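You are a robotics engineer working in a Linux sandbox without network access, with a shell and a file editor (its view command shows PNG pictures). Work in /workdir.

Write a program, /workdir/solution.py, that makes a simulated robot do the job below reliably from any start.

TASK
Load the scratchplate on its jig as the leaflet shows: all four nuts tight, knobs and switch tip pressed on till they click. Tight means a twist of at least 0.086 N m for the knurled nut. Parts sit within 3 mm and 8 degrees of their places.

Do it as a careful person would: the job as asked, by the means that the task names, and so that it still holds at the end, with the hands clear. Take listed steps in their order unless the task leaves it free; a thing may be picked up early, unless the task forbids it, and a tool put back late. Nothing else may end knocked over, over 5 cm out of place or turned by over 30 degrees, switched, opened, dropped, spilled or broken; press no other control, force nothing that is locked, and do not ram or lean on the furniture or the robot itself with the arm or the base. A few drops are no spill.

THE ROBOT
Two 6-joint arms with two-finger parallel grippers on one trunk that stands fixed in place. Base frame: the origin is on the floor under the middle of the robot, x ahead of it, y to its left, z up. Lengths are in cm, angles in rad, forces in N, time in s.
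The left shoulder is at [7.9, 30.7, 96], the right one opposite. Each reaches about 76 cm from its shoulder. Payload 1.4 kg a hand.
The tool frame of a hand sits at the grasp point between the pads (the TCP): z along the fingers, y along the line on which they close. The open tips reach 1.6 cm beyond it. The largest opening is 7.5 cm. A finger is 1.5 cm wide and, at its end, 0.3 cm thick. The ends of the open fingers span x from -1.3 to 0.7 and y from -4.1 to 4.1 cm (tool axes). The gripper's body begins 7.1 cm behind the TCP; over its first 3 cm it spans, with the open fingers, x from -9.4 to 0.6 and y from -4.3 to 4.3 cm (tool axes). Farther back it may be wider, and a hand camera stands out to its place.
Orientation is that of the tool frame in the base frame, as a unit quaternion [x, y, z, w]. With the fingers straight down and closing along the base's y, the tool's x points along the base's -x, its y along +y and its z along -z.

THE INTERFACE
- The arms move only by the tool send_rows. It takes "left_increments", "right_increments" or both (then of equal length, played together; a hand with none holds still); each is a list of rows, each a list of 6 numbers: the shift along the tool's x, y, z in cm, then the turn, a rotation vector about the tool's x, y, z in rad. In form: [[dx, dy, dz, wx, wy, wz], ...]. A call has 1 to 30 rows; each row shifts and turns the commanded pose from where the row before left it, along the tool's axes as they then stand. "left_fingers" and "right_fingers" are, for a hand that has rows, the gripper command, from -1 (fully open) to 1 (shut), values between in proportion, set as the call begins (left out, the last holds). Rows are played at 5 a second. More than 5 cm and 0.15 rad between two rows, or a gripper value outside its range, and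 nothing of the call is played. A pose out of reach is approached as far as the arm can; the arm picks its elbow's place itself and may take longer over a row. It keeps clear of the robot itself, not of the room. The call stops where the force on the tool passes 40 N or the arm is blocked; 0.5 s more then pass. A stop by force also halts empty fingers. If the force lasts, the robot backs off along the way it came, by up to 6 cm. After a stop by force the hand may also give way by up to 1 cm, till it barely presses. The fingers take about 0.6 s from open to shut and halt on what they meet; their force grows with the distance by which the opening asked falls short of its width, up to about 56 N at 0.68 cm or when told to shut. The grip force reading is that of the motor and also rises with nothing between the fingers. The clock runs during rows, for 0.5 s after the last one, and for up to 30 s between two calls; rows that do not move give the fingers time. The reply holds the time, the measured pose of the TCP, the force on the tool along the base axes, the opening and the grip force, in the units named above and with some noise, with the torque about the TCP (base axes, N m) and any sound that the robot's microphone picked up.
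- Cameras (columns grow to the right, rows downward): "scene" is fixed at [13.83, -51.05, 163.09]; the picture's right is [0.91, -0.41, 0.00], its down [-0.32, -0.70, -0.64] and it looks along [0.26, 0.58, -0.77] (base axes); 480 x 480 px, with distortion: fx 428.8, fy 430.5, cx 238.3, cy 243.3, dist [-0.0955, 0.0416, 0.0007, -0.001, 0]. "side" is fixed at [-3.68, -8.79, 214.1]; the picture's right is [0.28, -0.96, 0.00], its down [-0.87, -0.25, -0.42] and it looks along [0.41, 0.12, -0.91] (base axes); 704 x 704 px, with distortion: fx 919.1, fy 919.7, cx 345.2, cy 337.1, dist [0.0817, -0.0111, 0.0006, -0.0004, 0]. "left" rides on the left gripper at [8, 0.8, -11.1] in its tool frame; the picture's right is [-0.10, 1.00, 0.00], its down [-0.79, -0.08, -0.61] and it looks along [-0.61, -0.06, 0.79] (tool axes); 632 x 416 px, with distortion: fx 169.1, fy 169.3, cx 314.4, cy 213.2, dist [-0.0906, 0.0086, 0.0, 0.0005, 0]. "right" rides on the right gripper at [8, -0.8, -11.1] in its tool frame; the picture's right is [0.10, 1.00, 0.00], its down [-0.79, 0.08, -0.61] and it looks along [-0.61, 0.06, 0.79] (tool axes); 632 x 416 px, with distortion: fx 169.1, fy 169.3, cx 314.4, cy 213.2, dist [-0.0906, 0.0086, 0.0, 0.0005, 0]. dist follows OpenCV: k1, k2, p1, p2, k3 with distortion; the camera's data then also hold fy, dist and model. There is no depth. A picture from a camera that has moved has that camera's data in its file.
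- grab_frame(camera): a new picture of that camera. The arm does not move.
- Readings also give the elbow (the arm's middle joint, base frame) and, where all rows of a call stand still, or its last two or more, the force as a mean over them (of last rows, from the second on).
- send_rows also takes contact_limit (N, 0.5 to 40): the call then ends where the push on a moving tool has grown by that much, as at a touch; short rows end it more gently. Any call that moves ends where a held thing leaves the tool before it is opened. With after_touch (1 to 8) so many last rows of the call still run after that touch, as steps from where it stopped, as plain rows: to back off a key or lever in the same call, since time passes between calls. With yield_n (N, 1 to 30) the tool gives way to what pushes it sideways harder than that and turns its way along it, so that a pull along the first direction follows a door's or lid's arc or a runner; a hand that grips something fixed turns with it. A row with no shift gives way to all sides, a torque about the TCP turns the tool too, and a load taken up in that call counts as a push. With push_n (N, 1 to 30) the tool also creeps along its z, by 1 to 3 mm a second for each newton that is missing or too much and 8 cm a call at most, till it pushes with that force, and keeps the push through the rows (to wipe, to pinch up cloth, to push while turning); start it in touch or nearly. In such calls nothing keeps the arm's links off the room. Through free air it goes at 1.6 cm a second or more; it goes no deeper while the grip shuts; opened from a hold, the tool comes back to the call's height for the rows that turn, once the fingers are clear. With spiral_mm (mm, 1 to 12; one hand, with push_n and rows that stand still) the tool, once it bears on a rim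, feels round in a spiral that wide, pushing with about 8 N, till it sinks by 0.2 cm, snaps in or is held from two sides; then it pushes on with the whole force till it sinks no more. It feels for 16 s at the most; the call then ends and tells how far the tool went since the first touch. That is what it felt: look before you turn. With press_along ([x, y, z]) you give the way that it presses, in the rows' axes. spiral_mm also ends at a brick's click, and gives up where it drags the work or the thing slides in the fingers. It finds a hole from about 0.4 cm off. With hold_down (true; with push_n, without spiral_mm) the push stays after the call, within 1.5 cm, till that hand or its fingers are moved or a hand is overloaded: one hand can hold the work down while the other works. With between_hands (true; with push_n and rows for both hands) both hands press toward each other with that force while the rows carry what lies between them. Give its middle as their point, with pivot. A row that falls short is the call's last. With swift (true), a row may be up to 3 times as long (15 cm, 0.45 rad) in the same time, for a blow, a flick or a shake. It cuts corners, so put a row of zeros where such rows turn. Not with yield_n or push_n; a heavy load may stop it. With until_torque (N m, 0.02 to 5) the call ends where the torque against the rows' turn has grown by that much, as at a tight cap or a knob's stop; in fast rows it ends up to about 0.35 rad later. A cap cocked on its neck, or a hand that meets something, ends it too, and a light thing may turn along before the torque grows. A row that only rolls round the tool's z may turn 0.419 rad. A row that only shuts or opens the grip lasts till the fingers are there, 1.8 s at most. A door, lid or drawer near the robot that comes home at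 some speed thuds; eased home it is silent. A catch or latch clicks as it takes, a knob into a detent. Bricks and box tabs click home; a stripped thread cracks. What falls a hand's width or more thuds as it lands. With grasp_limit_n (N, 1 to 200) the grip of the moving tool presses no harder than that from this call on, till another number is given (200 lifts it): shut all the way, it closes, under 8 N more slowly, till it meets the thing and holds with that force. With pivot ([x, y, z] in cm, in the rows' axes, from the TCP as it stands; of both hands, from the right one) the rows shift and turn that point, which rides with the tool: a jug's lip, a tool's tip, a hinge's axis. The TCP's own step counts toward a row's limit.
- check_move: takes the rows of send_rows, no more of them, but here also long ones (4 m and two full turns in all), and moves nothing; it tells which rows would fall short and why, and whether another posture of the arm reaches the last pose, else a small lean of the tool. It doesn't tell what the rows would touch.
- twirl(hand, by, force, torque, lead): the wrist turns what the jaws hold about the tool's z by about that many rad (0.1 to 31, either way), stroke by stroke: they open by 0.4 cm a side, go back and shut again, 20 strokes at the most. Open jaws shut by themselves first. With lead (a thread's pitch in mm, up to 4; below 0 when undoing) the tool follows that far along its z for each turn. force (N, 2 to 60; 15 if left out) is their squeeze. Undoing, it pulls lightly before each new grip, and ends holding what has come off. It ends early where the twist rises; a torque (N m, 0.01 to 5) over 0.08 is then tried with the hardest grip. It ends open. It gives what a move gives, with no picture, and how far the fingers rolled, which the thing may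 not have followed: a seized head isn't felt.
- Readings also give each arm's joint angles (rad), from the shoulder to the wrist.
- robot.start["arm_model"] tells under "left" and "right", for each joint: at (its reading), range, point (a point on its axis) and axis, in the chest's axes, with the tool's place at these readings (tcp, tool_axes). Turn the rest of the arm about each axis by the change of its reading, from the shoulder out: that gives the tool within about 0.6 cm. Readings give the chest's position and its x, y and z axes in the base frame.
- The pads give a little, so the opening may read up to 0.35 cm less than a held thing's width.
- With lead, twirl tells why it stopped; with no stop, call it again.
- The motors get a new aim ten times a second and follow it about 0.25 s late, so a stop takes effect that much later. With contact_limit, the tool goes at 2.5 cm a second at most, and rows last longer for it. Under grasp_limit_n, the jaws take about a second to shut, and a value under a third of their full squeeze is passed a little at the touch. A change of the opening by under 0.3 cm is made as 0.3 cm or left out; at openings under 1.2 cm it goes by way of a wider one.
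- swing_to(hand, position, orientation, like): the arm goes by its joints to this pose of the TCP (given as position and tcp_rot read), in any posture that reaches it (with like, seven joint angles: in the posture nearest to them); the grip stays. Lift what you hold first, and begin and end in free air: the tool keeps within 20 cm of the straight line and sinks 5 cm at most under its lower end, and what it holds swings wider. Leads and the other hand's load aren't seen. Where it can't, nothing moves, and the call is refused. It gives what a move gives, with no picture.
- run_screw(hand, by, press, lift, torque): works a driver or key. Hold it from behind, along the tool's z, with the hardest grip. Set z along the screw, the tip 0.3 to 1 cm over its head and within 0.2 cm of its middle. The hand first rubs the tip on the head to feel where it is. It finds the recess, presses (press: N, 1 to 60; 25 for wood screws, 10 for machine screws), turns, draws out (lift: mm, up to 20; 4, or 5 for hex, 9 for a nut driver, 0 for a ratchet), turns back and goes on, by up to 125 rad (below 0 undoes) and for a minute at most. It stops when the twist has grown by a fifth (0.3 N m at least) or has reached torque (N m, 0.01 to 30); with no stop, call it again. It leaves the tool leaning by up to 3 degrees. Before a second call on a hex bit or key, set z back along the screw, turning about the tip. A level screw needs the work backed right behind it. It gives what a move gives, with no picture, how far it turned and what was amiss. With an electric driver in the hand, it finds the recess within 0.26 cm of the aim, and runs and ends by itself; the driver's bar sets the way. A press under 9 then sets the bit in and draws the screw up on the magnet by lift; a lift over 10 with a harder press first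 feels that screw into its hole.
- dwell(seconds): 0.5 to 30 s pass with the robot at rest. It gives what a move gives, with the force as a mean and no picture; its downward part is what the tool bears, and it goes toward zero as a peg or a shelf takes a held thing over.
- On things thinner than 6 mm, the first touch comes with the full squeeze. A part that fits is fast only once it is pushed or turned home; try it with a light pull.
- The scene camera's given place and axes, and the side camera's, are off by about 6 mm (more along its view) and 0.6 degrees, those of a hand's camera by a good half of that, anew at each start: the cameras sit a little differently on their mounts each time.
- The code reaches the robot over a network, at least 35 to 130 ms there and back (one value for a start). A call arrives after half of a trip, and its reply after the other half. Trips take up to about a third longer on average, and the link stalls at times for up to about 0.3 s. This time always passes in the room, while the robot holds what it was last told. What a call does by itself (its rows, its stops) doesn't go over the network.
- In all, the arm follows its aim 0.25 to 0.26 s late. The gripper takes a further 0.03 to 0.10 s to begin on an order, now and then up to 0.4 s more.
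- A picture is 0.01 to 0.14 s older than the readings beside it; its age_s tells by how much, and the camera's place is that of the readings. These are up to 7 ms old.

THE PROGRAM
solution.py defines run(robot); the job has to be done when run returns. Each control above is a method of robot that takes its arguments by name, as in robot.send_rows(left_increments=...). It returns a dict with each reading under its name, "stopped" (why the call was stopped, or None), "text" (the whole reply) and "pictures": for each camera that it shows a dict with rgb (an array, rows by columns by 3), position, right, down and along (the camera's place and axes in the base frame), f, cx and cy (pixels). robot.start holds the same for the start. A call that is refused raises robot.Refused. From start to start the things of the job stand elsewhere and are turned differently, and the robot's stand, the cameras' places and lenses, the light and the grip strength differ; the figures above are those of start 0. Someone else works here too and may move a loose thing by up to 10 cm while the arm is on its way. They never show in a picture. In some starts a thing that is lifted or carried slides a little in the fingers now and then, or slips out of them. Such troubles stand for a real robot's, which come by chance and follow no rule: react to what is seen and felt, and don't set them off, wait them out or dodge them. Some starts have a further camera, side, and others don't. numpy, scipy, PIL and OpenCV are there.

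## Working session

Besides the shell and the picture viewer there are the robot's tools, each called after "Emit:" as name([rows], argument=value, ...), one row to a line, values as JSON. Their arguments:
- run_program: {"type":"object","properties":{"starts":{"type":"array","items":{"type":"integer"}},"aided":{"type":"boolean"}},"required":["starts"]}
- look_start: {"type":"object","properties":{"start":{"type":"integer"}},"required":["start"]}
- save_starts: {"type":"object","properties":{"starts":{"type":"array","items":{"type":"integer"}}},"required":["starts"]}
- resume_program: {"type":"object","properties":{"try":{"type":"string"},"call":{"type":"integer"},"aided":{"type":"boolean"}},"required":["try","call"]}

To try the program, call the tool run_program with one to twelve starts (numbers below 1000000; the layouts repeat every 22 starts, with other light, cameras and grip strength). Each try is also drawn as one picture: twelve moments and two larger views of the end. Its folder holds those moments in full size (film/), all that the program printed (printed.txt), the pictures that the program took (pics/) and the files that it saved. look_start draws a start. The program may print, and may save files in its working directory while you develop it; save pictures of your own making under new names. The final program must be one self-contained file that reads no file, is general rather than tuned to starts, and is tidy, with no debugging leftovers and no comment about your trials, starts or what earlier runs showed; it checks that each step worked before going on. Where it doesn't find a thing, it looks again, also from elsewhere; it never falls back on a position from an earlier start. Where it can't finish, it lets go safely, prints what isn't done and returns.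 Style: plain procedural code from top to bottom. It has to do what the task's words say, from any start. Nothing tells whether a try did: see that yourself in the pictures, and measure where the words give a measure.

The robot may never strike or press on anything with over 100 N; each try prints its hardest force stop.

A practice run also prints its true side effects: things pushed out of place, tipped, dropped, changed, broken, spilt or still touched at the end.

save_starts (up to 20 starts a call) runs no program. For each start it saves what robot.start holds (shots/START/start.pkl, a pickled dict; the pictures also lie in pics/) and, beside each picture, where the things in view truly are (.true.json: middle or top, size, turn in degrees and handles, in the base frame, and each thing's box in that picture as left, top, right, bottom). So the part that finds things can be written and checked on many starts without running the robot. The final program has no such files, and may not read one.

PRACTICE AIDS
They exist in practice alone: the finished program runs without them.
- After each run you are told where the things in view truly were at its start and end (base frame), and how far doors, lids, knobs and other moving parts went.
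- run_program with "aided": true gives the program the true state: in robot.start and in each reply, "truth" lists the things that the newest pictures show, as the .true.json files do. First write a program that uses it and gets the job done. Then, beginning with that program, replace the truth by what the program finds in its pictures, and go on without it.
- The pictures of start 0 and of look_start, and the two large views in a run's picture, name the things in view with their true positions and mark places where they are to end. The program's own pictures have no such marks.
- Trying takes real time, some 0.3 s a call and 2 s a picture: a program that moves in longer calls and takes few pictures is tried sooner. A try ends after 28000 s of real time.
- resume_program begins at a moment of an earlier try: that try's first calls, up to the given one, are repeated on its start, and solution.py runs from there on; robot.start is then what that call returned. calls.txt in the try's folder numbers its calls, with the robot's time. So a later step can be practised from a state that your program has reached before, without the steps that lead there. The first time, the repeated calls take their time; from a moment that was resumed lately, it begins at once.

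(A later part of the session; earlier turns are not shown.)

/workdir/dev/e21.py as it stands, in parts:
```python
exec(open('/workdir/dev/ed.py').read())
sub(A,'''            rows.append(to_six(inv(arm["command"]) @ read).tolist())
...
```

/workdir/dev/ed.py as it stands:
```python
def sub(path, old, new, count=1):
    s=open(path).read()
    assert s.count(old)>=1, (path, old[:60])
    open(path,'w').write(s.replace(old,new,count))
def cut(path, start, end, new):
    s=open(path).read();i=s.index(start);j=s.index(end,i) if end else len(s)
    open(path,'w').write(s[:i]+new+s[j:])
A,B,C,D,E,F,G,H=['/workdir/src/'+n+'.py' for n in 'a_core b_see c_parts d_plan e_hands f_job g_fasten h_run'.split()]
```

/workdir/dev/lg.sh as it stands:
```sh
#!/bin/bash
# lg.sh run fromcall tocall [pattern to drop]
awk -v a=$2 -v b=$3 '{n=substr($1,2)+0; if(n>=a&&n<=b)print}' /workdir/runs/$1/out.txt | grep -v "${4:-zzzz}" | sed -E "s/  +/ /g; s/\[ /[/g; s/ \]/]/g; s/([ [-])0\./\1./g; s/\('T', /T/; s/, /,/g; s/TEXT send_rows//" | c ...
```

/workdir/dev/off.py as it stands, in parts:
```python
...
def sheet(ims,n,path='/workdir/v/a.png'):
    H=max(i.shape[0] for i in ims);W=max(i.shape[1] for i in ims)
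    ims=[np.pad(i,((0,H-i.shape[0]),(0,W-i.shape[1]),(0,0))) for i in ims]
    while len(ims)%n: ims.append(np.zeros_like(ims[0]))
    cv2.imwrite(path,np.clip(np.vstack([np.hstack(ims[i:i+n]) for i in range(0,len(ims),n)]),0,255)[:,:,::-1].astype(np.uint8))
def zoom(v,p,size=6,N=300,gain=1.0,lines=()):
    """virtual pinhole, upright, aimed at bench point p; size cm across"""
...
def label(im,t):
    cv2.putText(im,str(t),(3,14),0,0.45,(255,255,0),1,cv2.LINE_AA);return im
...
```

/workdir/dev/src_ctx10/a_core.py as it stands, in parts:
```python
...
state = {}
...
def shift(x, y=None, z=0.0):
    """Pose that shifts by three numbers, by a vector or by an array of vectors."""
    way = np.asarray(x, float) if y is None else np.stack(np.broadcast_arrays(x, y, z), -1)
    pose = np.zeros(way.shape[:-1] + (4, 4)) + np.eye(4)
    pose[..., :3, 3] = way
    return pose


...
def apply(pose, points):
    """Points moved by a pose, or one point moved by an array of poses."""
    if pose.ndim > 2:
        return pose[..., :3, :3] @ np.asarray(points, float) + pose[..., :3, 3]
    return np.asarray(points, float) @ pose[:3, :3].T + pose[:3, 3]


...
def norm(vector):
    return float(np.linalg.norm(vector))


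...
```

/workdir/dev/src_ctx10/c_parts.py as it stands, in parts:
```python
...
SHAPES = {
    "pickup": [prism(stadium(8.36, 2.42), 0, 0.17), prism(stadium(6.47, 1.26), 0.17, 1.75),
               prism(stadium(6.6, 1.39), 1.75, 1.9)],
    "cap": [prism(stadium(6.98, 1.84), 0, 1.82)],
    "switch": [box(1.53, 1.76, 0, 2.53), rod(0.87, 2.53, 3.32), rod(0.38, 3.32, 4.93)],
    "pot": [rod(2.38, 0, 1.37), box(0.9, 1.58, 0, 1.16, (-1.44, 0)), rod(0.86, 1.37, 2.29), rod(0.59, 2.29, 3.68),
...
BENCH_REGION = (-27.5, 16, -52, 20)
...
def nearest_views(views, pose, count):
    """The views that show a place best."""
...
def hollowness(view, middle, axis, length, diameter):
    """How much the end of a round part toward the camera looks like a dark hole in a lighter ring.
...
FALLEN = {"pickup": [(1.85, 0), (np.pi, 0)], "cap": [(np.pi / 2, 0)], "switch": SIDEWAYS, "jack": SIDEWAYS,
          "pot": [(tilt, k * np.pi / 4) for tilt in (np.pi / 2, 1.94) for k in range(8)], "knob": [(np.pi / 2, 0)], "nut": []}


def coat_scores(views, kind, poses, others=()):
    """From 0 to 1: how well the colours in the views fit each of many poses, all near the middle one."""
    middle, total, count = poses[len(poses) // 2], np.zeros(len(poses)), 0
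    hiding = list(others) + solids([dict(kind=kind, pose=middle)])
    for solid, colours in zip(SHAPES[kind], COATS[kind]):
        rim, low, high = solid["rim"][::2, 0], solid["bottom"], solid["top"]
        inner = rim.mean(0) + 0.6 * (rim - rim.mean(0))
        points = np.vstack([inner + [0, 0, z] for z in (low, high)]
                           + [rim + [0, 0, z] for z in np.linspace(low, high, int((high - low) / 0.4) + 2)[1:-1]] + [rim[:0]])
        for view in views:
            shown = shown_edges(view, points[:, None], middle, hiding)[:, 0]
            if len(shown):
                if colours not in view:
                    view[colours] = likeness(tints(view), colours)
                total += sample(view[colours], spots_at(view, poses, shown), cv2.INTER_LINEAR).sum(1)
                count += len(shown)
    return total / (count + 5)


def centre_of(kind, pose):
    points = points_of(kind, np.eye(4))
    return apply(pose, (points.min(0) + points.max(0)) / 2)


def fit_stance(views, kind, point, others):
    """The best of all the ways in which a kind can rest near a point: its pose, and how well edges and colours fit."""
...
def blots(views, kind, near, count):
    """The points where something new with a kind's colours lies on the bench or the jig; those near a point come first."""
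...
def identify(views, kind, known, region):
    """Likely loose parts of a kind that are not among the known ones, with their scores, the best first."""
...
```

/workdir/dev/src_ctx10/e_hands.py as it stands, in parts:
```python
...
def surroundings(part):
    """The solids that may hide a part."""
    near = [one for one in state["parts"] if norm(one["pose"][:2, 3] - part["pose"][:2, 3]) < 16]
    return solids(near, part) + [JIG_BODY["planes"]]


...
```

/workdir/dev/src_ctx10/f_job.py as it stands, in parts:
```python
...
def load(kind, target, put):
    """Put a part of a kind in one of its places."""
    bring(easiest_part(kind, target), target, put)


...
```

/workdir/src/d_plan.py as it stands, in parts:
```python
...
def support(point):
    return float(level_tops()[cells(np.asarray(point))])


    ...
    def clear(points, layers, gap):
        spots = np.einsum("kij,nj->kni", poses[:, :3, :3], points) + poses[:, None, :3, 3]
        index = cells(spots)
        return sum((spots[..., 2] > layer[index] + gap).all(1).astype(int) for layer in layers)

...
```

```bash
cd /workdir && cat > dev/w22.py <<'EOF'
exec(open('dev/off.py').read())
import time
CASES=pickle.load(open('dev/seeks.pkl','rb'))
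def setup(c):
    state.clear();state.update(c['S']);state['parts']=[dict(p) for p in c['parts']]
    for v in c['V']:
        if 'soft' not in v: v['soft']=cv2.GaussianBlur(v['rgb'].astype(np.float32),(0,0),0.7)
def close_views(c):
    p=np.array([*c['xy'],1.0])
    V=[v for v in c['V'][2:] if norm(v['pose'][:3,3]-p)<24.5][:2]
    return V
def drop(c):
    for v in c['V']:
        for k in list(v):
            if k not in('rgb','f','fy','cx','cy','dist','pose','hidden','mount','opening','call','hand'): del v[k]
if __name__=='__main__':
    ims=[]
    for n,c in enumerate(CASES):
        setup(c);kind=c['kind'];p=np.array([*c['xy'],support(c['xy'])+0.8])
        V=close_views(c);V=V+nearest_views(c['V'][:2],shift(p),3-len(V))
        others=surroundings(dict(pose=shift(p)));t=time.time()
        pose,fit=fit_stance(V,kind,p,others)
        print(n,c['run'],kind,c['tilt'],'->',round(np.degrees(np.arccos(pose[2,2]))),round(fit,2),(centre_of(kind,pose)-p).round(1),len(close_views(c)),[round(norm(v['pose'][:3,3]-p)) for v in V],round(time.time()-t,1))
        for v in V[:2]: ims.append(label(zoom(v,p,9 if kind in('cap','pickup') else 5,150,1.5),'%d %s %d'%(n,kind,c['tilt'])))
        drop(c)
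    sheet(ims,10)
EOF
python3 dev/w22.py
```

```text
0 66 cap 0 -> 0 1.44 [ 0.1 -0.   0.1] 2 [13, 13, 26] 1.1
1 66 knob 90 -> 90 1.09 [-0.  -0.   0.1] 2 [13, 13, 26] 0.6
2 66 knob 90 -> 90 1.19 [0.  0.  0.2] 2 [13, 13, 25] 0.7
3 66 knob 180 -> 2 1.2 [-0.  -0.   0.2] 2 [13, 13, 27] 0.6
4 66 pot 0 -> 0 0.77 [ 0.2 -0.   1. ] 2 [13, 13, 26] 11.0
5 66 pot 90 -> 90 0.78 [0.1 0.1 0.4] 2 [14, 13, 27] 10.1
6 66 pot 90 -> 90 0.8 [0.1 0.1 0.4] 2 [13, 13, 24] 9.8
7 66 pot 90 -> 90 0.79 [0.1 0.1 0.4] 2 [13, 13, 24] 9.8
8 66 pot 90 -> 90 0.79 [0.1 0.2 0.4] 2 [13, 13, 26] 9.7
9 66 pickup 0 -> 0 1.24 [0.1 0.  0.2] 2 [13, 13, 28] 2.0
10 66 jack 90 -> 90 1.14 [0.2 0.1 0.1] 2 [13, 13, 25] 1.6
11 66 jack 0 -> 1 1.14 [0.2 0.1 0.7] 2 [13, 13, 26] 1.5
12 66 switch 62 -> 90 0.76 [ 0.4 -0.2 -0. ] 2 [20, 10, 25] 1.5
13 66 nut 0 -> 0 1.19 [ 0.2  0.1 -0.6] 2 [12, 13, 26] 0.2
14 69 knob 90 -> 90 1.08 [-0.1 -0.   0.1] 2 [13, 13, 28] 0.6
15 69 knob 0 -> 0 1.25 [ 0.   0.  -0.1] 2 [13, 13, 27] 0.6
16 69 cap 180 -> 0 0.97 [0.  0.  0.1] 2 [13, 13, 25] 1.1
17 69 switch 90 -> 90 0.9 [0.1 0.  0.1] 0 [27, 29] 1.1
18 69 jack 90 -> 90 0.92 [0.1 0.  0.4] 2 [13, 13, 27] 1.4
19 69 pickup 0 -> 0 1.31 [0.1 0.  0.2] 2 [13, 13, 28] 1.9
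20 69 pot 0 -> 0 0.82 [-0.1 -0.5  1. ] 2 [13, 16, 27] 8.7
21 69 cap 0 -> 0 1.23 [0.2 0.  0.1] 2 [13, 13, 27] 1.0
22 69 cap 26 -> 90 0.57 [ 0.5 -0.2  0.1] 2 [13, 14, 27] 1.1
23 69 knob 180 -> 0 0.86 [-0.  -0.  -0.1] 2 [13, 13, 26] 0.5
24 69 pickup 0 -> 0 1.39 [0.1 0.  0.1] 2 [13, 13, 28] 1.8
25 67 pot 0 -> 0 0.74 [0.1 0.1 1. ] 2 [24, 24, 35] 8.6
26 72 cap 0 -> 0 1.31 [-0.1  0.   0.1] 1 [19, 34, 35] 1.0
27 72 cap 0 -> 0 1.34 [0.  0.  0.1] 1 [19, 35, 35] 0.9
28 72 cap 0 -> 0 1.34 [0.  0.1 0.1] 1 [19, 34, 35] 0.9
29 74 pickup 0 -> 0 1.16 [0.1 0.  0.2] 2 [15, 13, 27] 1.7
30 70 knob 0 -> 0 1.18 [ 0.   0.1 -0.1] 2 [17, 15, 31] 0.6
31 76 cap 0 -> 0 1.03 [0.1 0.1 0.1] 2 [13, 13, 28] 0.9
32 86 pickup 0 -> 0 1.26 [0.  0.1 0.2] 2 [13, 13, 25] 1.5
33 87 pickup 0 -> 0 1.23 [0.1 0.  0.1] 2 [13, 13, 26] 1.7
```

View /workdir/v/a.png

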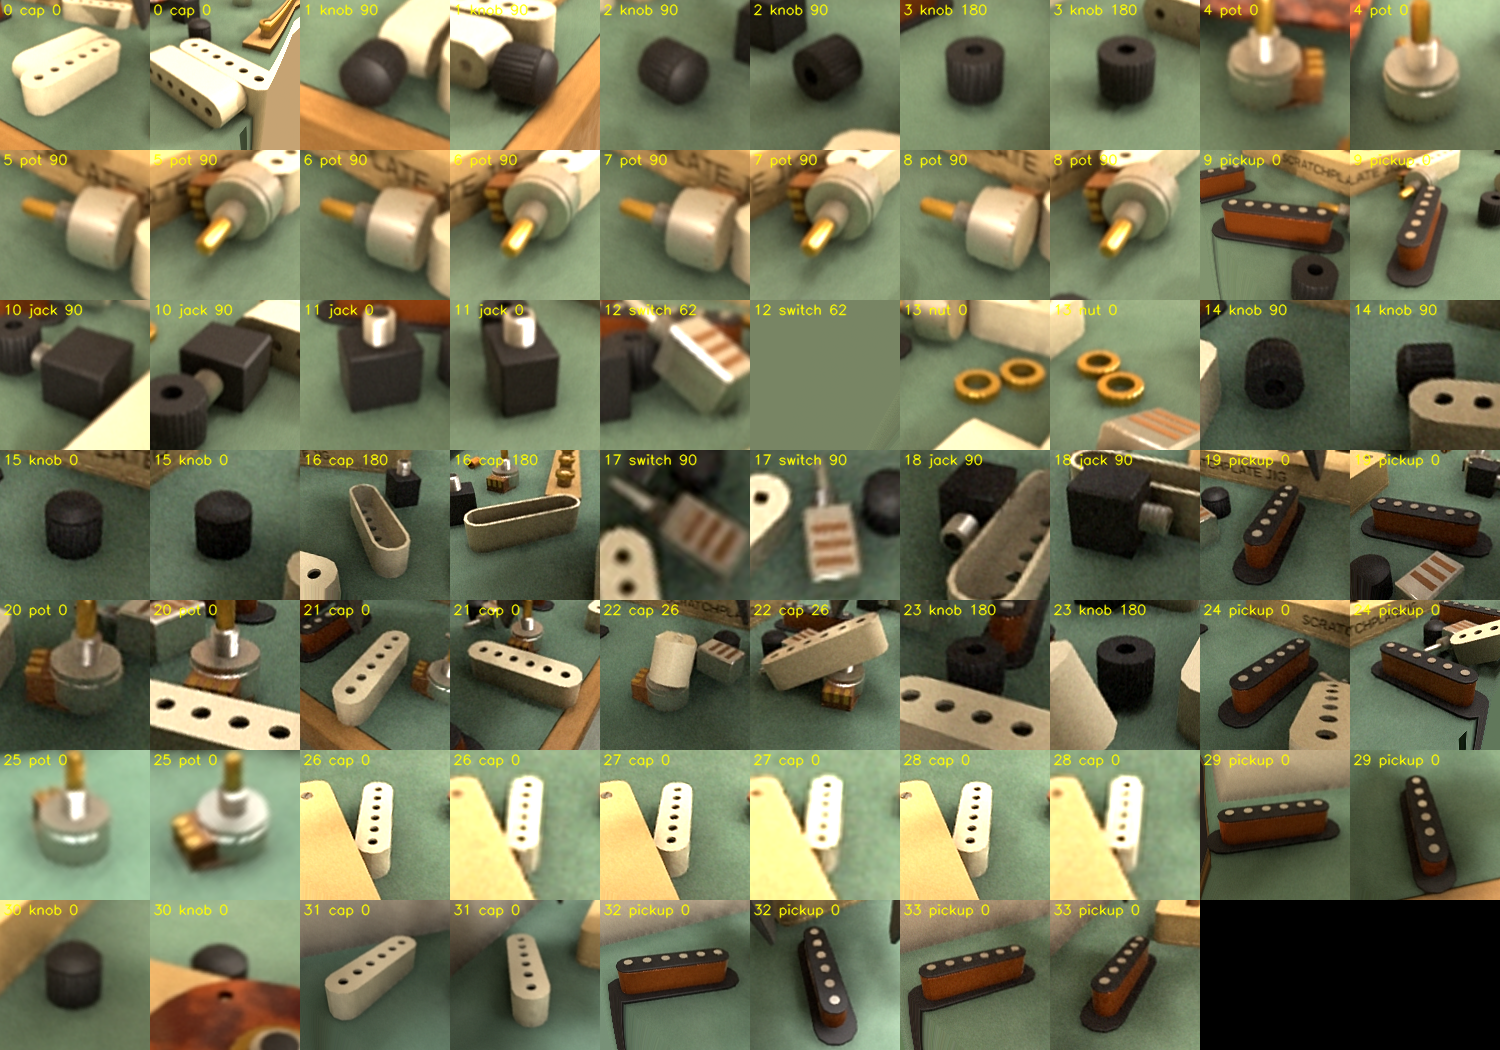

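```bash
cd /workdir && W=200 dev/lg.sh 024_start67 335 400 "peck\|align" | head -50; echo; W=200 dev/lg.sh 024_start72 151 230 "peck\|align" | head -50
```

```text
[336 608s] down [.12 -.035 -.101 -.001 -.007 .005] (238,246) T[-5.2,.0],-90.0,2,[2.1,5.9])
[339 614s] seated T[-5.2,.0],-90.0,0,[2.1,5.8])
[339 614s] CK pot
[339 614s] plan pot right False -1.564
[342 625s] pick pot right [.212 .75 .]
[343 625s] fit .216 .377 [-.362 -.277 -. -. -. .01] (156,229)
[351 638s] blot [-12.756 -41.854 1.84] .61 1.0
[351 638s] blot [-9.093 -32.809 1.172] .499 -.361
[351 638s] blot [-12.756 -41.854 1.84] .61 1.0
[351 638s] blot [-12.053 -41.796 .939] .548 -.361
[351 638s] blot [-4.548 -42.369 2.339] .307 -.361
[359 688s] close [-12.801 -41.79 1.84] .739 1.0 2 T[-12.9,-41.9],113.0,0,[.0,3.7])
[366 709s] close [-12.718 -42.022 1.84] .648 1.0 2 T[-12.9,-41.9],113.0,0,[.0,3.7])
[387 744s] blot [-12.732 -41.914 1.84] .609 1.0
[387 744s] blot [-12.732 -41.914 1.84] .609 1.0
[387 744s] blot [-10.112 -32.876 1.199] .493 -.361
[387 744s] blot [-3.565 -43.587 .939] .528 -.361
[387 744s] blot [-10.9 -47.574 1.288] .494 -.361
[395 790s] close [-3.862 -42.078 2.688] .263 -.361 2 T[-12.9,-41.9],113.0,0,[.0,3.7])

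[151 272s] seated T[2.5,2.0],90.0,0,[2.4,4.3])
[151 272s] CK cap
[151 272s] plan cap left False -2.831
[152 277s] drag cap left [-.328 .8 .] [-2.772 -1.148 .] T[5.5,-15.4],68.0,0,[.0,1.8])
[153 277s] fit .707 .884 [-.104 .011 . . . -.001] (107,118)
[157 287s] dragged [.187 -.054 .433]
[164 295s] blot [5.609 -15.363 .91] 1.289 1.0
[164 295s] blot [6.653 -15.802 .883] 1.348 .022
[164 295s] blot [6.852 -15.85 .776] 1.355 -.023
[164 295s] blot [5.549 -15.36 .91] 1.289 1.0
[164 295s] blot [5.018 2.28 3.105] .959 .028
[167 303s] close [5.45 -15.389 .91] 1.309 1.0 1 T[5.5,-15.4],68.0,0,[.0,1.8])
[167 303s] now [5.45 -15.389 .] T[5.5,-15.4],68.0,0,[.0,1.8])
[167 303s] plan cap left False -2.774
[170 314s] drag cap left [-.328 .8 .] [-2.772 -1.148 .] T[5.5,-15.4],68.0,0,[.0,1.8])
[171 314s] fit .718 .899 [-.225 -.032 -. -. . -.017] (107,118)
[175 324s] dragged [.377 -.249 .765]
[182 331s] blot [5.655 -15.388 .91] 1.293 1.0
[182 331s] blot [6.785 -15.839 .85] 1.323 -.029
[182 331s] blot [5.589 -15.357 .91] 1.292 1.0
[182 331s] blot [7.02 -15.901 .726] 1.322 -.033
[182 331s] blot [4.793 2.305 3.109] 1.076 .013
[185 339s] close [5.523 -15.358 .91] 1.344 1.0 1 T[5.5,-15.4],68.0,0,[.0,1.8])
[185 339s] now [5.523 -15.358 .] T[5.5,-15.4],68.0,0,[.0,1.8])
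[185 339s] plan cap left False -2.889
[186 347s] drag cap left [-.327 .8 -.] [-2.772 -1.148 .] T[5.5,-15.4],68.0,0,[.0,1.8])
[187 347s] fit .714 .891 [-.22 .01 . -. . .015] (109,120)
[191 357s] dragged [.442 -.142 .889]
[198 364s] blot [5.653 -15.377 .91] 1.31 1.0
[198 364s] blot [6.711 -15.807 .899] 1.375 -.035
[198 364s] blot [6.997 -15.877 .751] 1.381 -.042
[198 364s] blot [5.612 -15.359 .91] 1.311 1.0
[198 364s] blot [5.734 -15.419 .91] 1.303 1.0
[201 372s] close [6.552 -15.772 .918] 1.387 -.036 1 T[5.5,-15.4],67.0,0,[.0,1.8])
[201 372s] now [6.897 -14.931 .951] T[5.5,-15.4],67.0,0,[.0,1.8])
[203 380s] real 482.04 cpu 51.611 rss 273
```

```bash
cd /workdir && cat > dev/w23.py <<'EOF'
__name__='x';exec(open('dev/w22.py').read())
for n,c in enumerate(CASES):
    setup(c);kind=c['kind'];p=np.array([*c['xy'],support(c['xy'])+0.8]);t=time.time()
    F=identify(c['V'][:2],kind,state['parts'],BENCH_REGION)[:3]
    t1=time.time()-t
    Bl=blots(c['V'][:2],kind,p[:2]+[3,3],5)
    print(n,c['run'],kind,c['tilt'],[(round(s,2),round(norm(q['pose'][:2,3]-p[:2]),1)) for s,q in F],round(t1,1),'blots',[round(norm(b[:2]-p[:2]),1) for b in Bl])
    drop(c)
EOF
python3 dev/w23.py
```

```text
0 66 cap 0 [] 0.1 blots [4.3, 2.3, 0.7, 1.7, 3.1]
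1 66 knob 90 [(2.27, 0.1)] 0.1 blots [0.3, 17.0, 31.0, 6.6, 21.7]
2 66 knob 90 [(2.38, 0.0)] 0.1 blots [0.2, 5.8, 12.7, 21.9, 13.0]
3 66 knob 180 [(2.38, 0.0)] 0.1 blots [0.1, 17.1, 29.3, 18.7, 9.2]
4 66 pot 0 [(2.05, 0.3), (0.97, 16.7)] 1.5 blots [0.3, 20.6, 2.1, 12.1, 1.7]
5 66 pot 90 [(1.08, 17.3), (1.03, 15.8), (0.97, 15.4)] 3.1 blots [0.9, 15.3, 15.3, 14.3, 6.4]
6 66 pot 90 [(1.08, 17.1), (0.65, 13.4), (0.36, 16.8)] 1.1 blots [0.7, 15.1, 10.0, 2.3, 6.6]
7 66 pot 90 [(1.13, 16.8), (0.78, 1.7), (0.47, 13.2)] 1.8 blots [0.6, 14.7, 2.1, 10.4, 7.1]
8 66 pot 90 [(0.9, 15.7), (0.85, 24.1), (0.38, 14.2)] 1.5 blots [0.7, 13.8, 8.1, 7.7, 12.8]
9 66 pickup 0 [(1.84, 0.2)] 0.3 blots [1.5, 0.7, 2.7, 3.4, 3.0]
10 66 jack 90 [(1.28, 0.6), (1.06, 31.3)] 0.6 blots [0.4, 6.7, 6.2, 6.0, 6.6]
11 66 jack 0 [(1.83, 0.2), (1.12, 36.1)] 0.6 blots [0.4, 10.0, 10.3, 11.2, 21.8]
12 66 switch 62 [(1.87, 10.3), (1.67, 12.9), (1.44, 9.3)] 0.6 blots [0.9, 10.0, 9.8, 9.7, 2.7]
13 66 nut 0 [(1.36, 17.8), (1.06, 14.4)] 0.1 blots [0.4, 2.3, 19.5, 9.8, 16.4]
14 69 knob 90 [(2.26, 0.0)] 0.1 blots [0.1, 13.3, 10.8, 16.4, 17.9]
15 69 knob 0 [(2.44, 0.1)] 0.1 blots [0.1, 15.4, 15.2, 8.6, 11.7]
16 69 cap 180 [(1.47, 0.1), (1.22, 29.6)] 0.2 blots [0.1, 2.0, 2.1, 3.8, 1.8]
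17 69 switch 90 [(1.47, 28.3)] 0.3 blots [1.0, 34.5, 33.8, 30.9, 1.0]
18 69 jack 90 [(1.38, 0.8)] 0.3 blots [0.8, 3.8, 13.3, 1.1, 9.7]
19 69 pickup 0 [(2.01, 0.1)] 0.3 blots [1.6, 0.2, 2.0, 3.4, 3.8]
20 69 pot 0 [(1.16, 11.2), (1.05, 5.2)] 1.5 blots [3.5, 3.9, 4.2, 5.0, 4.6]
21 69 cap 0 [(2.39, 0.1)] 0.2 blots [1.6, 0.4, 2.1, 3.4, 8.0]
22 69 cap 26 [(1.45, 0.2), (0.87, 2.9)] 0.2 blots [2.1, 0.9, 2.9, 2.7, 1.4]
23 69 knob 180 [(1.75, 0.1)] 0.1 blots [0.1, 8.6, 7.8, 9.5, 16.1]
24 69 pickup 0 [(2.14, 0.1)] 0.3 blots [1.1, 0.7, 2.5, 2.9, 2.2]
25 67 pot 0 [(0.85, 39.1), (0.58, 5.6), (0.34, 26.1)] 1.8 blots [0.8, 9.5, 1.2, 28.8, 10.0]
26 72 cap 0 [(2.27, 0.1), (1.39, 19.2), (1.08, 24.6)] 0.2 blots [0.4, 2.3, 1.5, 4.1, 18.2]
27 72 cap 0 [(2.19, 0.2), (1.41, 19.1), (1.11, 24.6)] 0.2 blots [0.6, 2.5, 1.3, 4.4, 18.2]
28 72 cap 0 [(2.3, 0.2), (1.41, 18.9), (1.1, 24.6)] 0.2 blots [0.4, 2.3, 4.1, 1.5, 18.2]
29 74 pickup 0 [(1.87, 0.1), (0.77, 43.2)] 0.4 blots [1.8, 0.0, 1.8, 3.6, 3.6]
30 70 knob 0 [(2.16, 0.1), (0.87, 35.6), (0.74, 35.1)] 0.1 blots [0.4, 16.7, 12.7, 18.3, 12.2]
31 76 cap 0 [(1.58, 68.3), (1.42, 64.4), (1.22, 22.0)] 0.2 blots [1.5, 0.5, 3.3, 2.9, 1.6]
32 86 pickup 0 [(1.83, 0.1), (1.28, 57.9)] 0.4 blots [1.0, 1.1, 2.9, 2.9, 1.6]
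33 87 pickup 0 [(1.75, 0.1), (0.63, 24.0)] 0.3 blots [0.7, 1.1, 2.5, 2.9, 1.8]
```

```bash
cd /workdir && cat > /tmp/e2.py <<'EOF'
exec(open('/workdir/dev/ed.py').read())
sub(C,'''          "pot": [(tilt, k * np.pi / 4) for tilt in (np.pi / 2, 1.94) for k in range(8)], "knob": [(np.pi / 2, 0)], "nut": []}
''','''          "pot": [(tilt, spin) for tilt in (np.pi / 2, 1.94) for spin in (0.23, np.pi - 0.23)], "knob": [(np.pi / 2, 0)], "nut": []}

# The holes that tell a kind's two ends apart: their places along its x, their width, and the end that they are in.
HOLES = {"cap": (np.linspace(-2.6, 2.6, 6), 0.5, 1), "knob": ((0.0,), 0.6, -1)}
''')
sub(C,''' int((high - low) / 0.4) + 2)[1:-1]] + [rim[:0]])''',''' int((high - low) / 0.4) + 2)[1:-1]])''')
EOF
python3 /tmp/e2.py; cat > dev/w24.py <<'EOF'
__name__='x';exec(open('dev/w22.py').read())
for n,c in enumerate(CASES):
    if c['kind'] not in('cap','knob'): continue
    setup(c);kind=c['kind'];p=np.array([*c['xy'],support(c['xy'])+0.8]);t=time.time()
    V=close_views(c);V=V+nearest_views(c['V'][:2],shift(p),3-len(V))
    others=surroundings(dict(pose=shift(p)))
    pose,fit=fit_stance(V,kind,p,others)
    xs,w,e=HOLES[kind];L=SHAPES[kind][0]['top'];axis=pose[:3,2];out=[]
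    for v in V:
        ray=v['pose'][:3,3]-centre_of(kind,pose)
        H=[hollowness(v,apply(pose,(x,0,L/2)),axis,L,2.3*w) for x in xs]
        out.append((round(norm(ray)),round(float(ray@axis/norm(ray)),2),round(float(np.median([h for h,_ in H])),2)))
    print(n,kind,c['tilt'],round(np.degrees(np.arccos(pose[2,2]))),out)
    drop(c)
EOF
python3 dev/w24.py
```

```text
0 cap 0 0 [(13, 0.57, 0.65), (13, 0.57, 0.88), (26, 0.99, 0.84)]
1 knob 90 90 [(13, 0.74, -0.03), (13, 0.36, -0.08), (26, 0.01, 0.04)]
2 knob 90 90 [(13, -0.62, 0.04), (13, 0.56, 0.66), (25, -0.31, 0.01)]
3 knob 180 2 [(13, 0.58, 0.59), (13, 0.56, 1.6), (27, 0.96, 0.86)]
14 knob 90 90 [(13, -0.82, 0.51), (13, 0.04, -0.0), (27, -0.21, 0.17)]
15 knob 0 0 [(13, 0.58, 0.12), (13, 0.56, -0.04), (27, 0.97, -0.28)]
16 cap 180 0 [(13, 0.58, 0.07), (13, 0.56, 0.18), (25, 0.97, 0.69)]
21 cap 0 0 [(13, 0.68, 0.73), (13, 0.68, 1.23), (27, 1.0, 2.31)]
22 cap 26 90 [(13, 0.07, 0.01), (14, 0.81, 0.03), (27, 0.26, 0.01)]
23 knob 180 0 [(13, 0.57, 1.83), (13, 0.56, 5.2), (26, 0.99, 2.15)]
26 cap 0 0 [(19, 0.61, 1.81), (34, 0.63, 0.74), (35, 0.62, 0.6)]
27 cap 0 0 [(19, 0.59, 1.65), (35, 0.62, 0.5), (35, 0.61, 0.5)]
28 cap 0 0 [(19, 0.6, 1.69), (34, 0.63, 0.55), (35, 0.61, 0.45)]
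30 knob 0 0 [(17, 0.56, 0.01), (15, 0.58, -0.03), (31, 0.71, -0.01)]
31 cap 0 0 [(13, 0.6, 0.8), (13, 0.57, 0.85), (28, 0.93, 0.51)]
```

```bash
cd /workdir && grep -H "DROPPED\|left the tool" runs/0*/out.txt | cut -c1-260; grep -l "slid\b\|slides\|slip" runs/0*/calls.txt 2>/dev/null | head; ls runs/024_start74
```

```text
runs/010_start26/out.txt:[70 106s]   TEXT send_rows stopped in row 9 (left hand): the held thing left the tool; the commanded pose is now the measured one
runs/010_start26/out.txt:[70 109s] left arm stopped: stopped in row 9 (left hand): the held thing left the tool; the commanded pose is now the measured one
runs/014_start35/out.txt:[395 718s]   TEXT send_rows stopped in row 5 (left hand): the held thing left the tool; the commanded pose is now the measured one
runs/014_start35/out.txt:[395 720s] left arm stopped: stopped in row 5 (left hand): the held thing left the tool; the commanded pose is now the measured one
runs/014_start35/out.txt:[602 1040s]   TEXT send_rows stopped in row 12 (left hand): the held thing left the tool; the commanded pose is now the measured one
runs/014_start35/out.txt:[602 1044s] left arm stopped: stopped in row 12 (left hand): the held thing left the tool; the commanded pose is now the measured one
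runs/014_start35/out.txt:[642 1117s]   TEXT send_rows stopped in row 6 (left hand): the held thing left the tool; the commanded pose is now the measured one
runs/014_start35/out.txt:[642 1119s] left arm stopped: stopped in row 6 (left hand): the held thing left the tool; the commanded pose is now the measured one
runs/015_start35/out.txt:[689 1220s]   TEXT send_rows stopped in row 8 (left hand): the held thing left the tool; the commanded pose is now the measured one
runs/015_start35/out.txt:[689 1223s] left arm stopped: stopped in row 8 (left hand): the held thing left the tool; the commanded pose is now the measured one
runs/015_start35/out.txt:[699 1251s]   TEXT send_rows stopped in row 9 (left hand): the held thing left the tool; the commanded pose is now the measured one
runs/015_start35/out.txt:[699 1255s] left arm stopped: stopped in row 9 (left hand): the held thing left the tool; the commanded pose is now the measured one
runs/017_start35/out.txt:[703 1297s]   TEXT send_rows stopped in row 10 (left hand): the held thing left the tool; the commanded pose is now the measured one
runs/017_start35/out.txt:[703 1302s] left arm stopped: stopped in row 10 (left hand): the held thing left the tool; the commanded pose is now the measured one
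runs/017_start35/out.txt:[719 1356s]   TEXT send_rows stopped in row 20 (left hand): the held thing left the tool; the commanded pose is now the measured one
runs/017_start35/out.txt:[719 1364s] left arm stopped: stopped in row 20 (left hand): the held thing left the tool; the commanded pose is now the measured one
runs/017_start35/out.txt:[723 1369s]   TEXT send_rows stopped in row 16 (left hand): the held thing left the tool; the commanded pose is now the measured one
runs/017_start35/out.txt:[723 1376s] left arm stopped: stopped in row 16 (left hand): the held thing left the tool; the commanded pose is now the measured one
runs/017_start35/out.txt:[727 1380s]   TEXT send_rows stopped in row 20 (left hand): the held thing left the tool; the commanded pose is now the measured one
runs/017_start35/out.txt:[727 1388s] left arm stopped: stopped in row 20 (left hand): the held thing left the tool; the commanded pose is now the measured one
runs/017_start35/out.txt:[731 1393s]   TEXT send_rows stopped in row 25 (left hand): the held thing left the tool; the commanded pose is now the measured one
runs/017_start35/out.txt:[731 1401s] left arm stopped: stopped in row 25 (left hand): the held thing left the tool; the commanded pose is now the measured one
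runs/017_start35/out.txt:[735 1408s]   TEXT send_rows stopped in row 11 (left hand): the held thing left the tool; the commanded pose is now the measured one
runs/017_start35/out.txt:[735 1411s] left arm stopped: stopped in row 11 (left hand): the held thing left the tool; the commanded pose is now the measured one
runs/017_start35/out.txt:[739 1414s]   TEXT send_rows stopped in row 25 (left hand): the held thing left the tool; the commanded pose is now the measured one
runs/017_start35/out.txt:[739 1424s] left arm stopped: stopped in row 25 (left hand): the held thing left the tool; the commanded pose is now the measured one
runs/017_start35/out.txt:[743 1430s]   TEXT send_rows stopped in row 18 (left hand): the held thing left the tool; the commanded pose is now the measured one
runs/017_start35/out.txt:[743 1436s] left arm stopped: stopped in row 18 (left hand): the held thing left the tool; the commanded pose is now the measured one
runs/018_start35/out.txt:[503 1118s]   TEXT send_rows stopped in row 15 (left hand): the held thing left the tool; the commanded pose is now the measured one
runs/018_start35/out.txt:[503 1124s]   stroke 15 0.08 0.0 12.6 [-0. -0.  0.] [0.0, -0.05, 0.01] -0.962 stopped in row 15 (left hand): the held thing left the tool; the commanded pose is now the measured one
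runs/018_start35/out.txt:[515 1151s]   TEXT send_rows stopped in row 17 (left hand): the held thing left the tool; the commanded pose is now the measured one
runs/018_start35/out.txt:[515 1157s]   stroke 30 0.15 0.1 0.1 [-0. -0.  0.] [0.0, -0.06, 0.0] -1.037 stopped in row 17 (left hand): the held thing left the tool; the commanded pose is now the measured one
runs/018_start35/out.txt:[523 1169s]   TEXT send_rows stopped in row 10 (left hand): the held thing left the tool; the commanded pose is now the measured one
runs/018_start35/out.txt:[523 1172s]   stroke 50 0.3 0.0 0.0 [-0. -0.  0.] [0.02, -0.07, 0.03] -0.349 stopped in row 10 (left hand): the held thing left the tool; the commanded pose is now the measured one
runs/020_start35/out.txt:[593 1248s]   TEXT send_rows stopped in row 7 (left hand): the held thing left the tool; the commanded pose is now the measured one
runs/020_start35/out.txt:[670 1427s]   TEXT send_rows stopped in row 7 (left hand): the held thing left the tool; the commanded pose is now the measured one
runs/020_start35/out.txt:[674 1438s]   TEXT send_rows stopped in row 7 (left hand): the held thing left the tool; the commanded pose is now the measured one
runs/023_start44/out.txt:[570 1300s]   TEXT send_rows stopped in row 9 (left hand): the held thing left the tool; the commanded pose is now the measured one
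runs/023_start44/out.txt:[576 1319s]   TEXT send_rows stopped in row 16 (left hand): the held thing left the tool; the commanded pose is now the measured one
runs/023_start48/out.txt:[855 1758s]   TEXT send_rows stopped in row 7 (left hand): the held thing left the tool; the commanded pose is now the measured one
runs/023_start48/out.txt:[857 1763s]   TEXT send_rows stopped in row 7 (left hand): the held thing left the tool; the commanded pose is now the measured one
runs/023_start48/out.txt:[859 1769s]   TEXT send_rows stopped in row 5 (left hand): the held thing left the tool; the commanded pose is now the measured one
runs/023_start48/out.txt:[861 1773s]   TEXT send_rows stopped in row 5 (left hand): the held thing left the tool; the commanded pose is now the measured one
runs/023_start48/out.txt:[863 1778s]   TEXT send_rows stopped in row 6 (left hand): the held thing left the tool; the commanded pose is now the measured one
runs/023_start49/out.txt:[101 170s]   TEXT send_rows heard: thud | stopped in row 24 (left hand): the held thing left the tool; the commanded pose is now the measured one
runs/023_start49/out.txt:[101 176s] DROPPED pickup [-21.052   4.734  11.577] ('T', [-23.4, 1.4], -39.0, 106, [-0.5, 2.4])
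runs/024_start70/out.txt:[757 1570s]   TEXT send_rows stopped in row 7 (left hand): the held thing left the tool; the commanded pose is now the measured one
runs/024_start71/out.txt:[606 1326s]   TEXT send_rows stopped in row 1 (left hand): the held thing left the tool; the commanded pose is now the measured one
runs/024_start74/out.txt:[86 140s]   TEXT send_rows stopped in row 5 (left hand): the held thing left the tool; the commanded pose is now the measured one
runs/024_start74/out.txt:[86 142s] DROPPED pickup [-20.741  14.733   3.671] ('T', [-20.9, 15.4], 88.0, 0, [0.0, 1.9])
runs/024_start76/out.txt:[802 1782s]   TEXT send_rows stopped in row 10 (left hand): the held thing left the tool; the commanded pose is now the measured one
runs/024_start76/out.txt:[804 1788s]   TEXT send_rows stopped in row 7 (left hand): the held thing left the tool; the commanded pose is now the measured one
runs/024_start76/out.txt:[808 1800s]   TEXT send_rows stopped in row 7 (left hand): the held thing left the tool; the commanded pose is now the measured one
runs/024_start76/out.txt:[810 1805s]   TEXT send_rows stopped in row 16 (left hand): the held thing left the tool; the commanded pose is now the measured one
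runs/024_start79/out.txt:[588 1256s]   TEXT send_rows stopped in row 6 (left hand): the held thing left the tool; the commanded pose is now the measured one
runs/024_start79/out.txt:[594 1271s]   TEXT send_rows stopped in row 6 (left hand): the held thing left the tool; the commanded pose is now the measured one
runs/024_start84/out.txt:[605 1368s]   TEXT send_rows stopped in row 5 (left hand): the held thing left the tool; the commanded pose is now the measured one
runs/024_start86/out.txt:[509 1067s]   TEXT send_rows stopped in row 8 (left hand): the held thing left the tool; the commanded pose is now the measured one
runs/024_start86/out.txt:[600 1303s]   TEXT send_rows stopped in row 7 (left hand): the held thing left the tool; the commanded pose is now the measured one
runs/024_start86/out.txt:[602 1308s]   TEXT send_rows stopped in row 7 (left hand): the held thing left the tool; the commanded pose is now the measured one
runs/024_start86/out.txt:[608 1323s]   TEXT send_rows stopped in row 7 (left hand): the held thing left the tool; the commanded pose is now the measured one
runs/024_start87/out.txt:[570 1317s]   TEXT send_rows stopped in row 3 (left hand): the held thing left the tool; the commanded pose is now the measured one
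calls.txt
ck120.pkl
ck136.pkl
ck151.pkl
ck167.pkl
ck186.pkl
ck219.pkl
ck239.pkl
ck260.pkl
ck283.pkl
ck61.pkl
ck79.pkl
film
film.png
out.txt
pics
printed.txt
solution.py
state.pkl
views.pks
```

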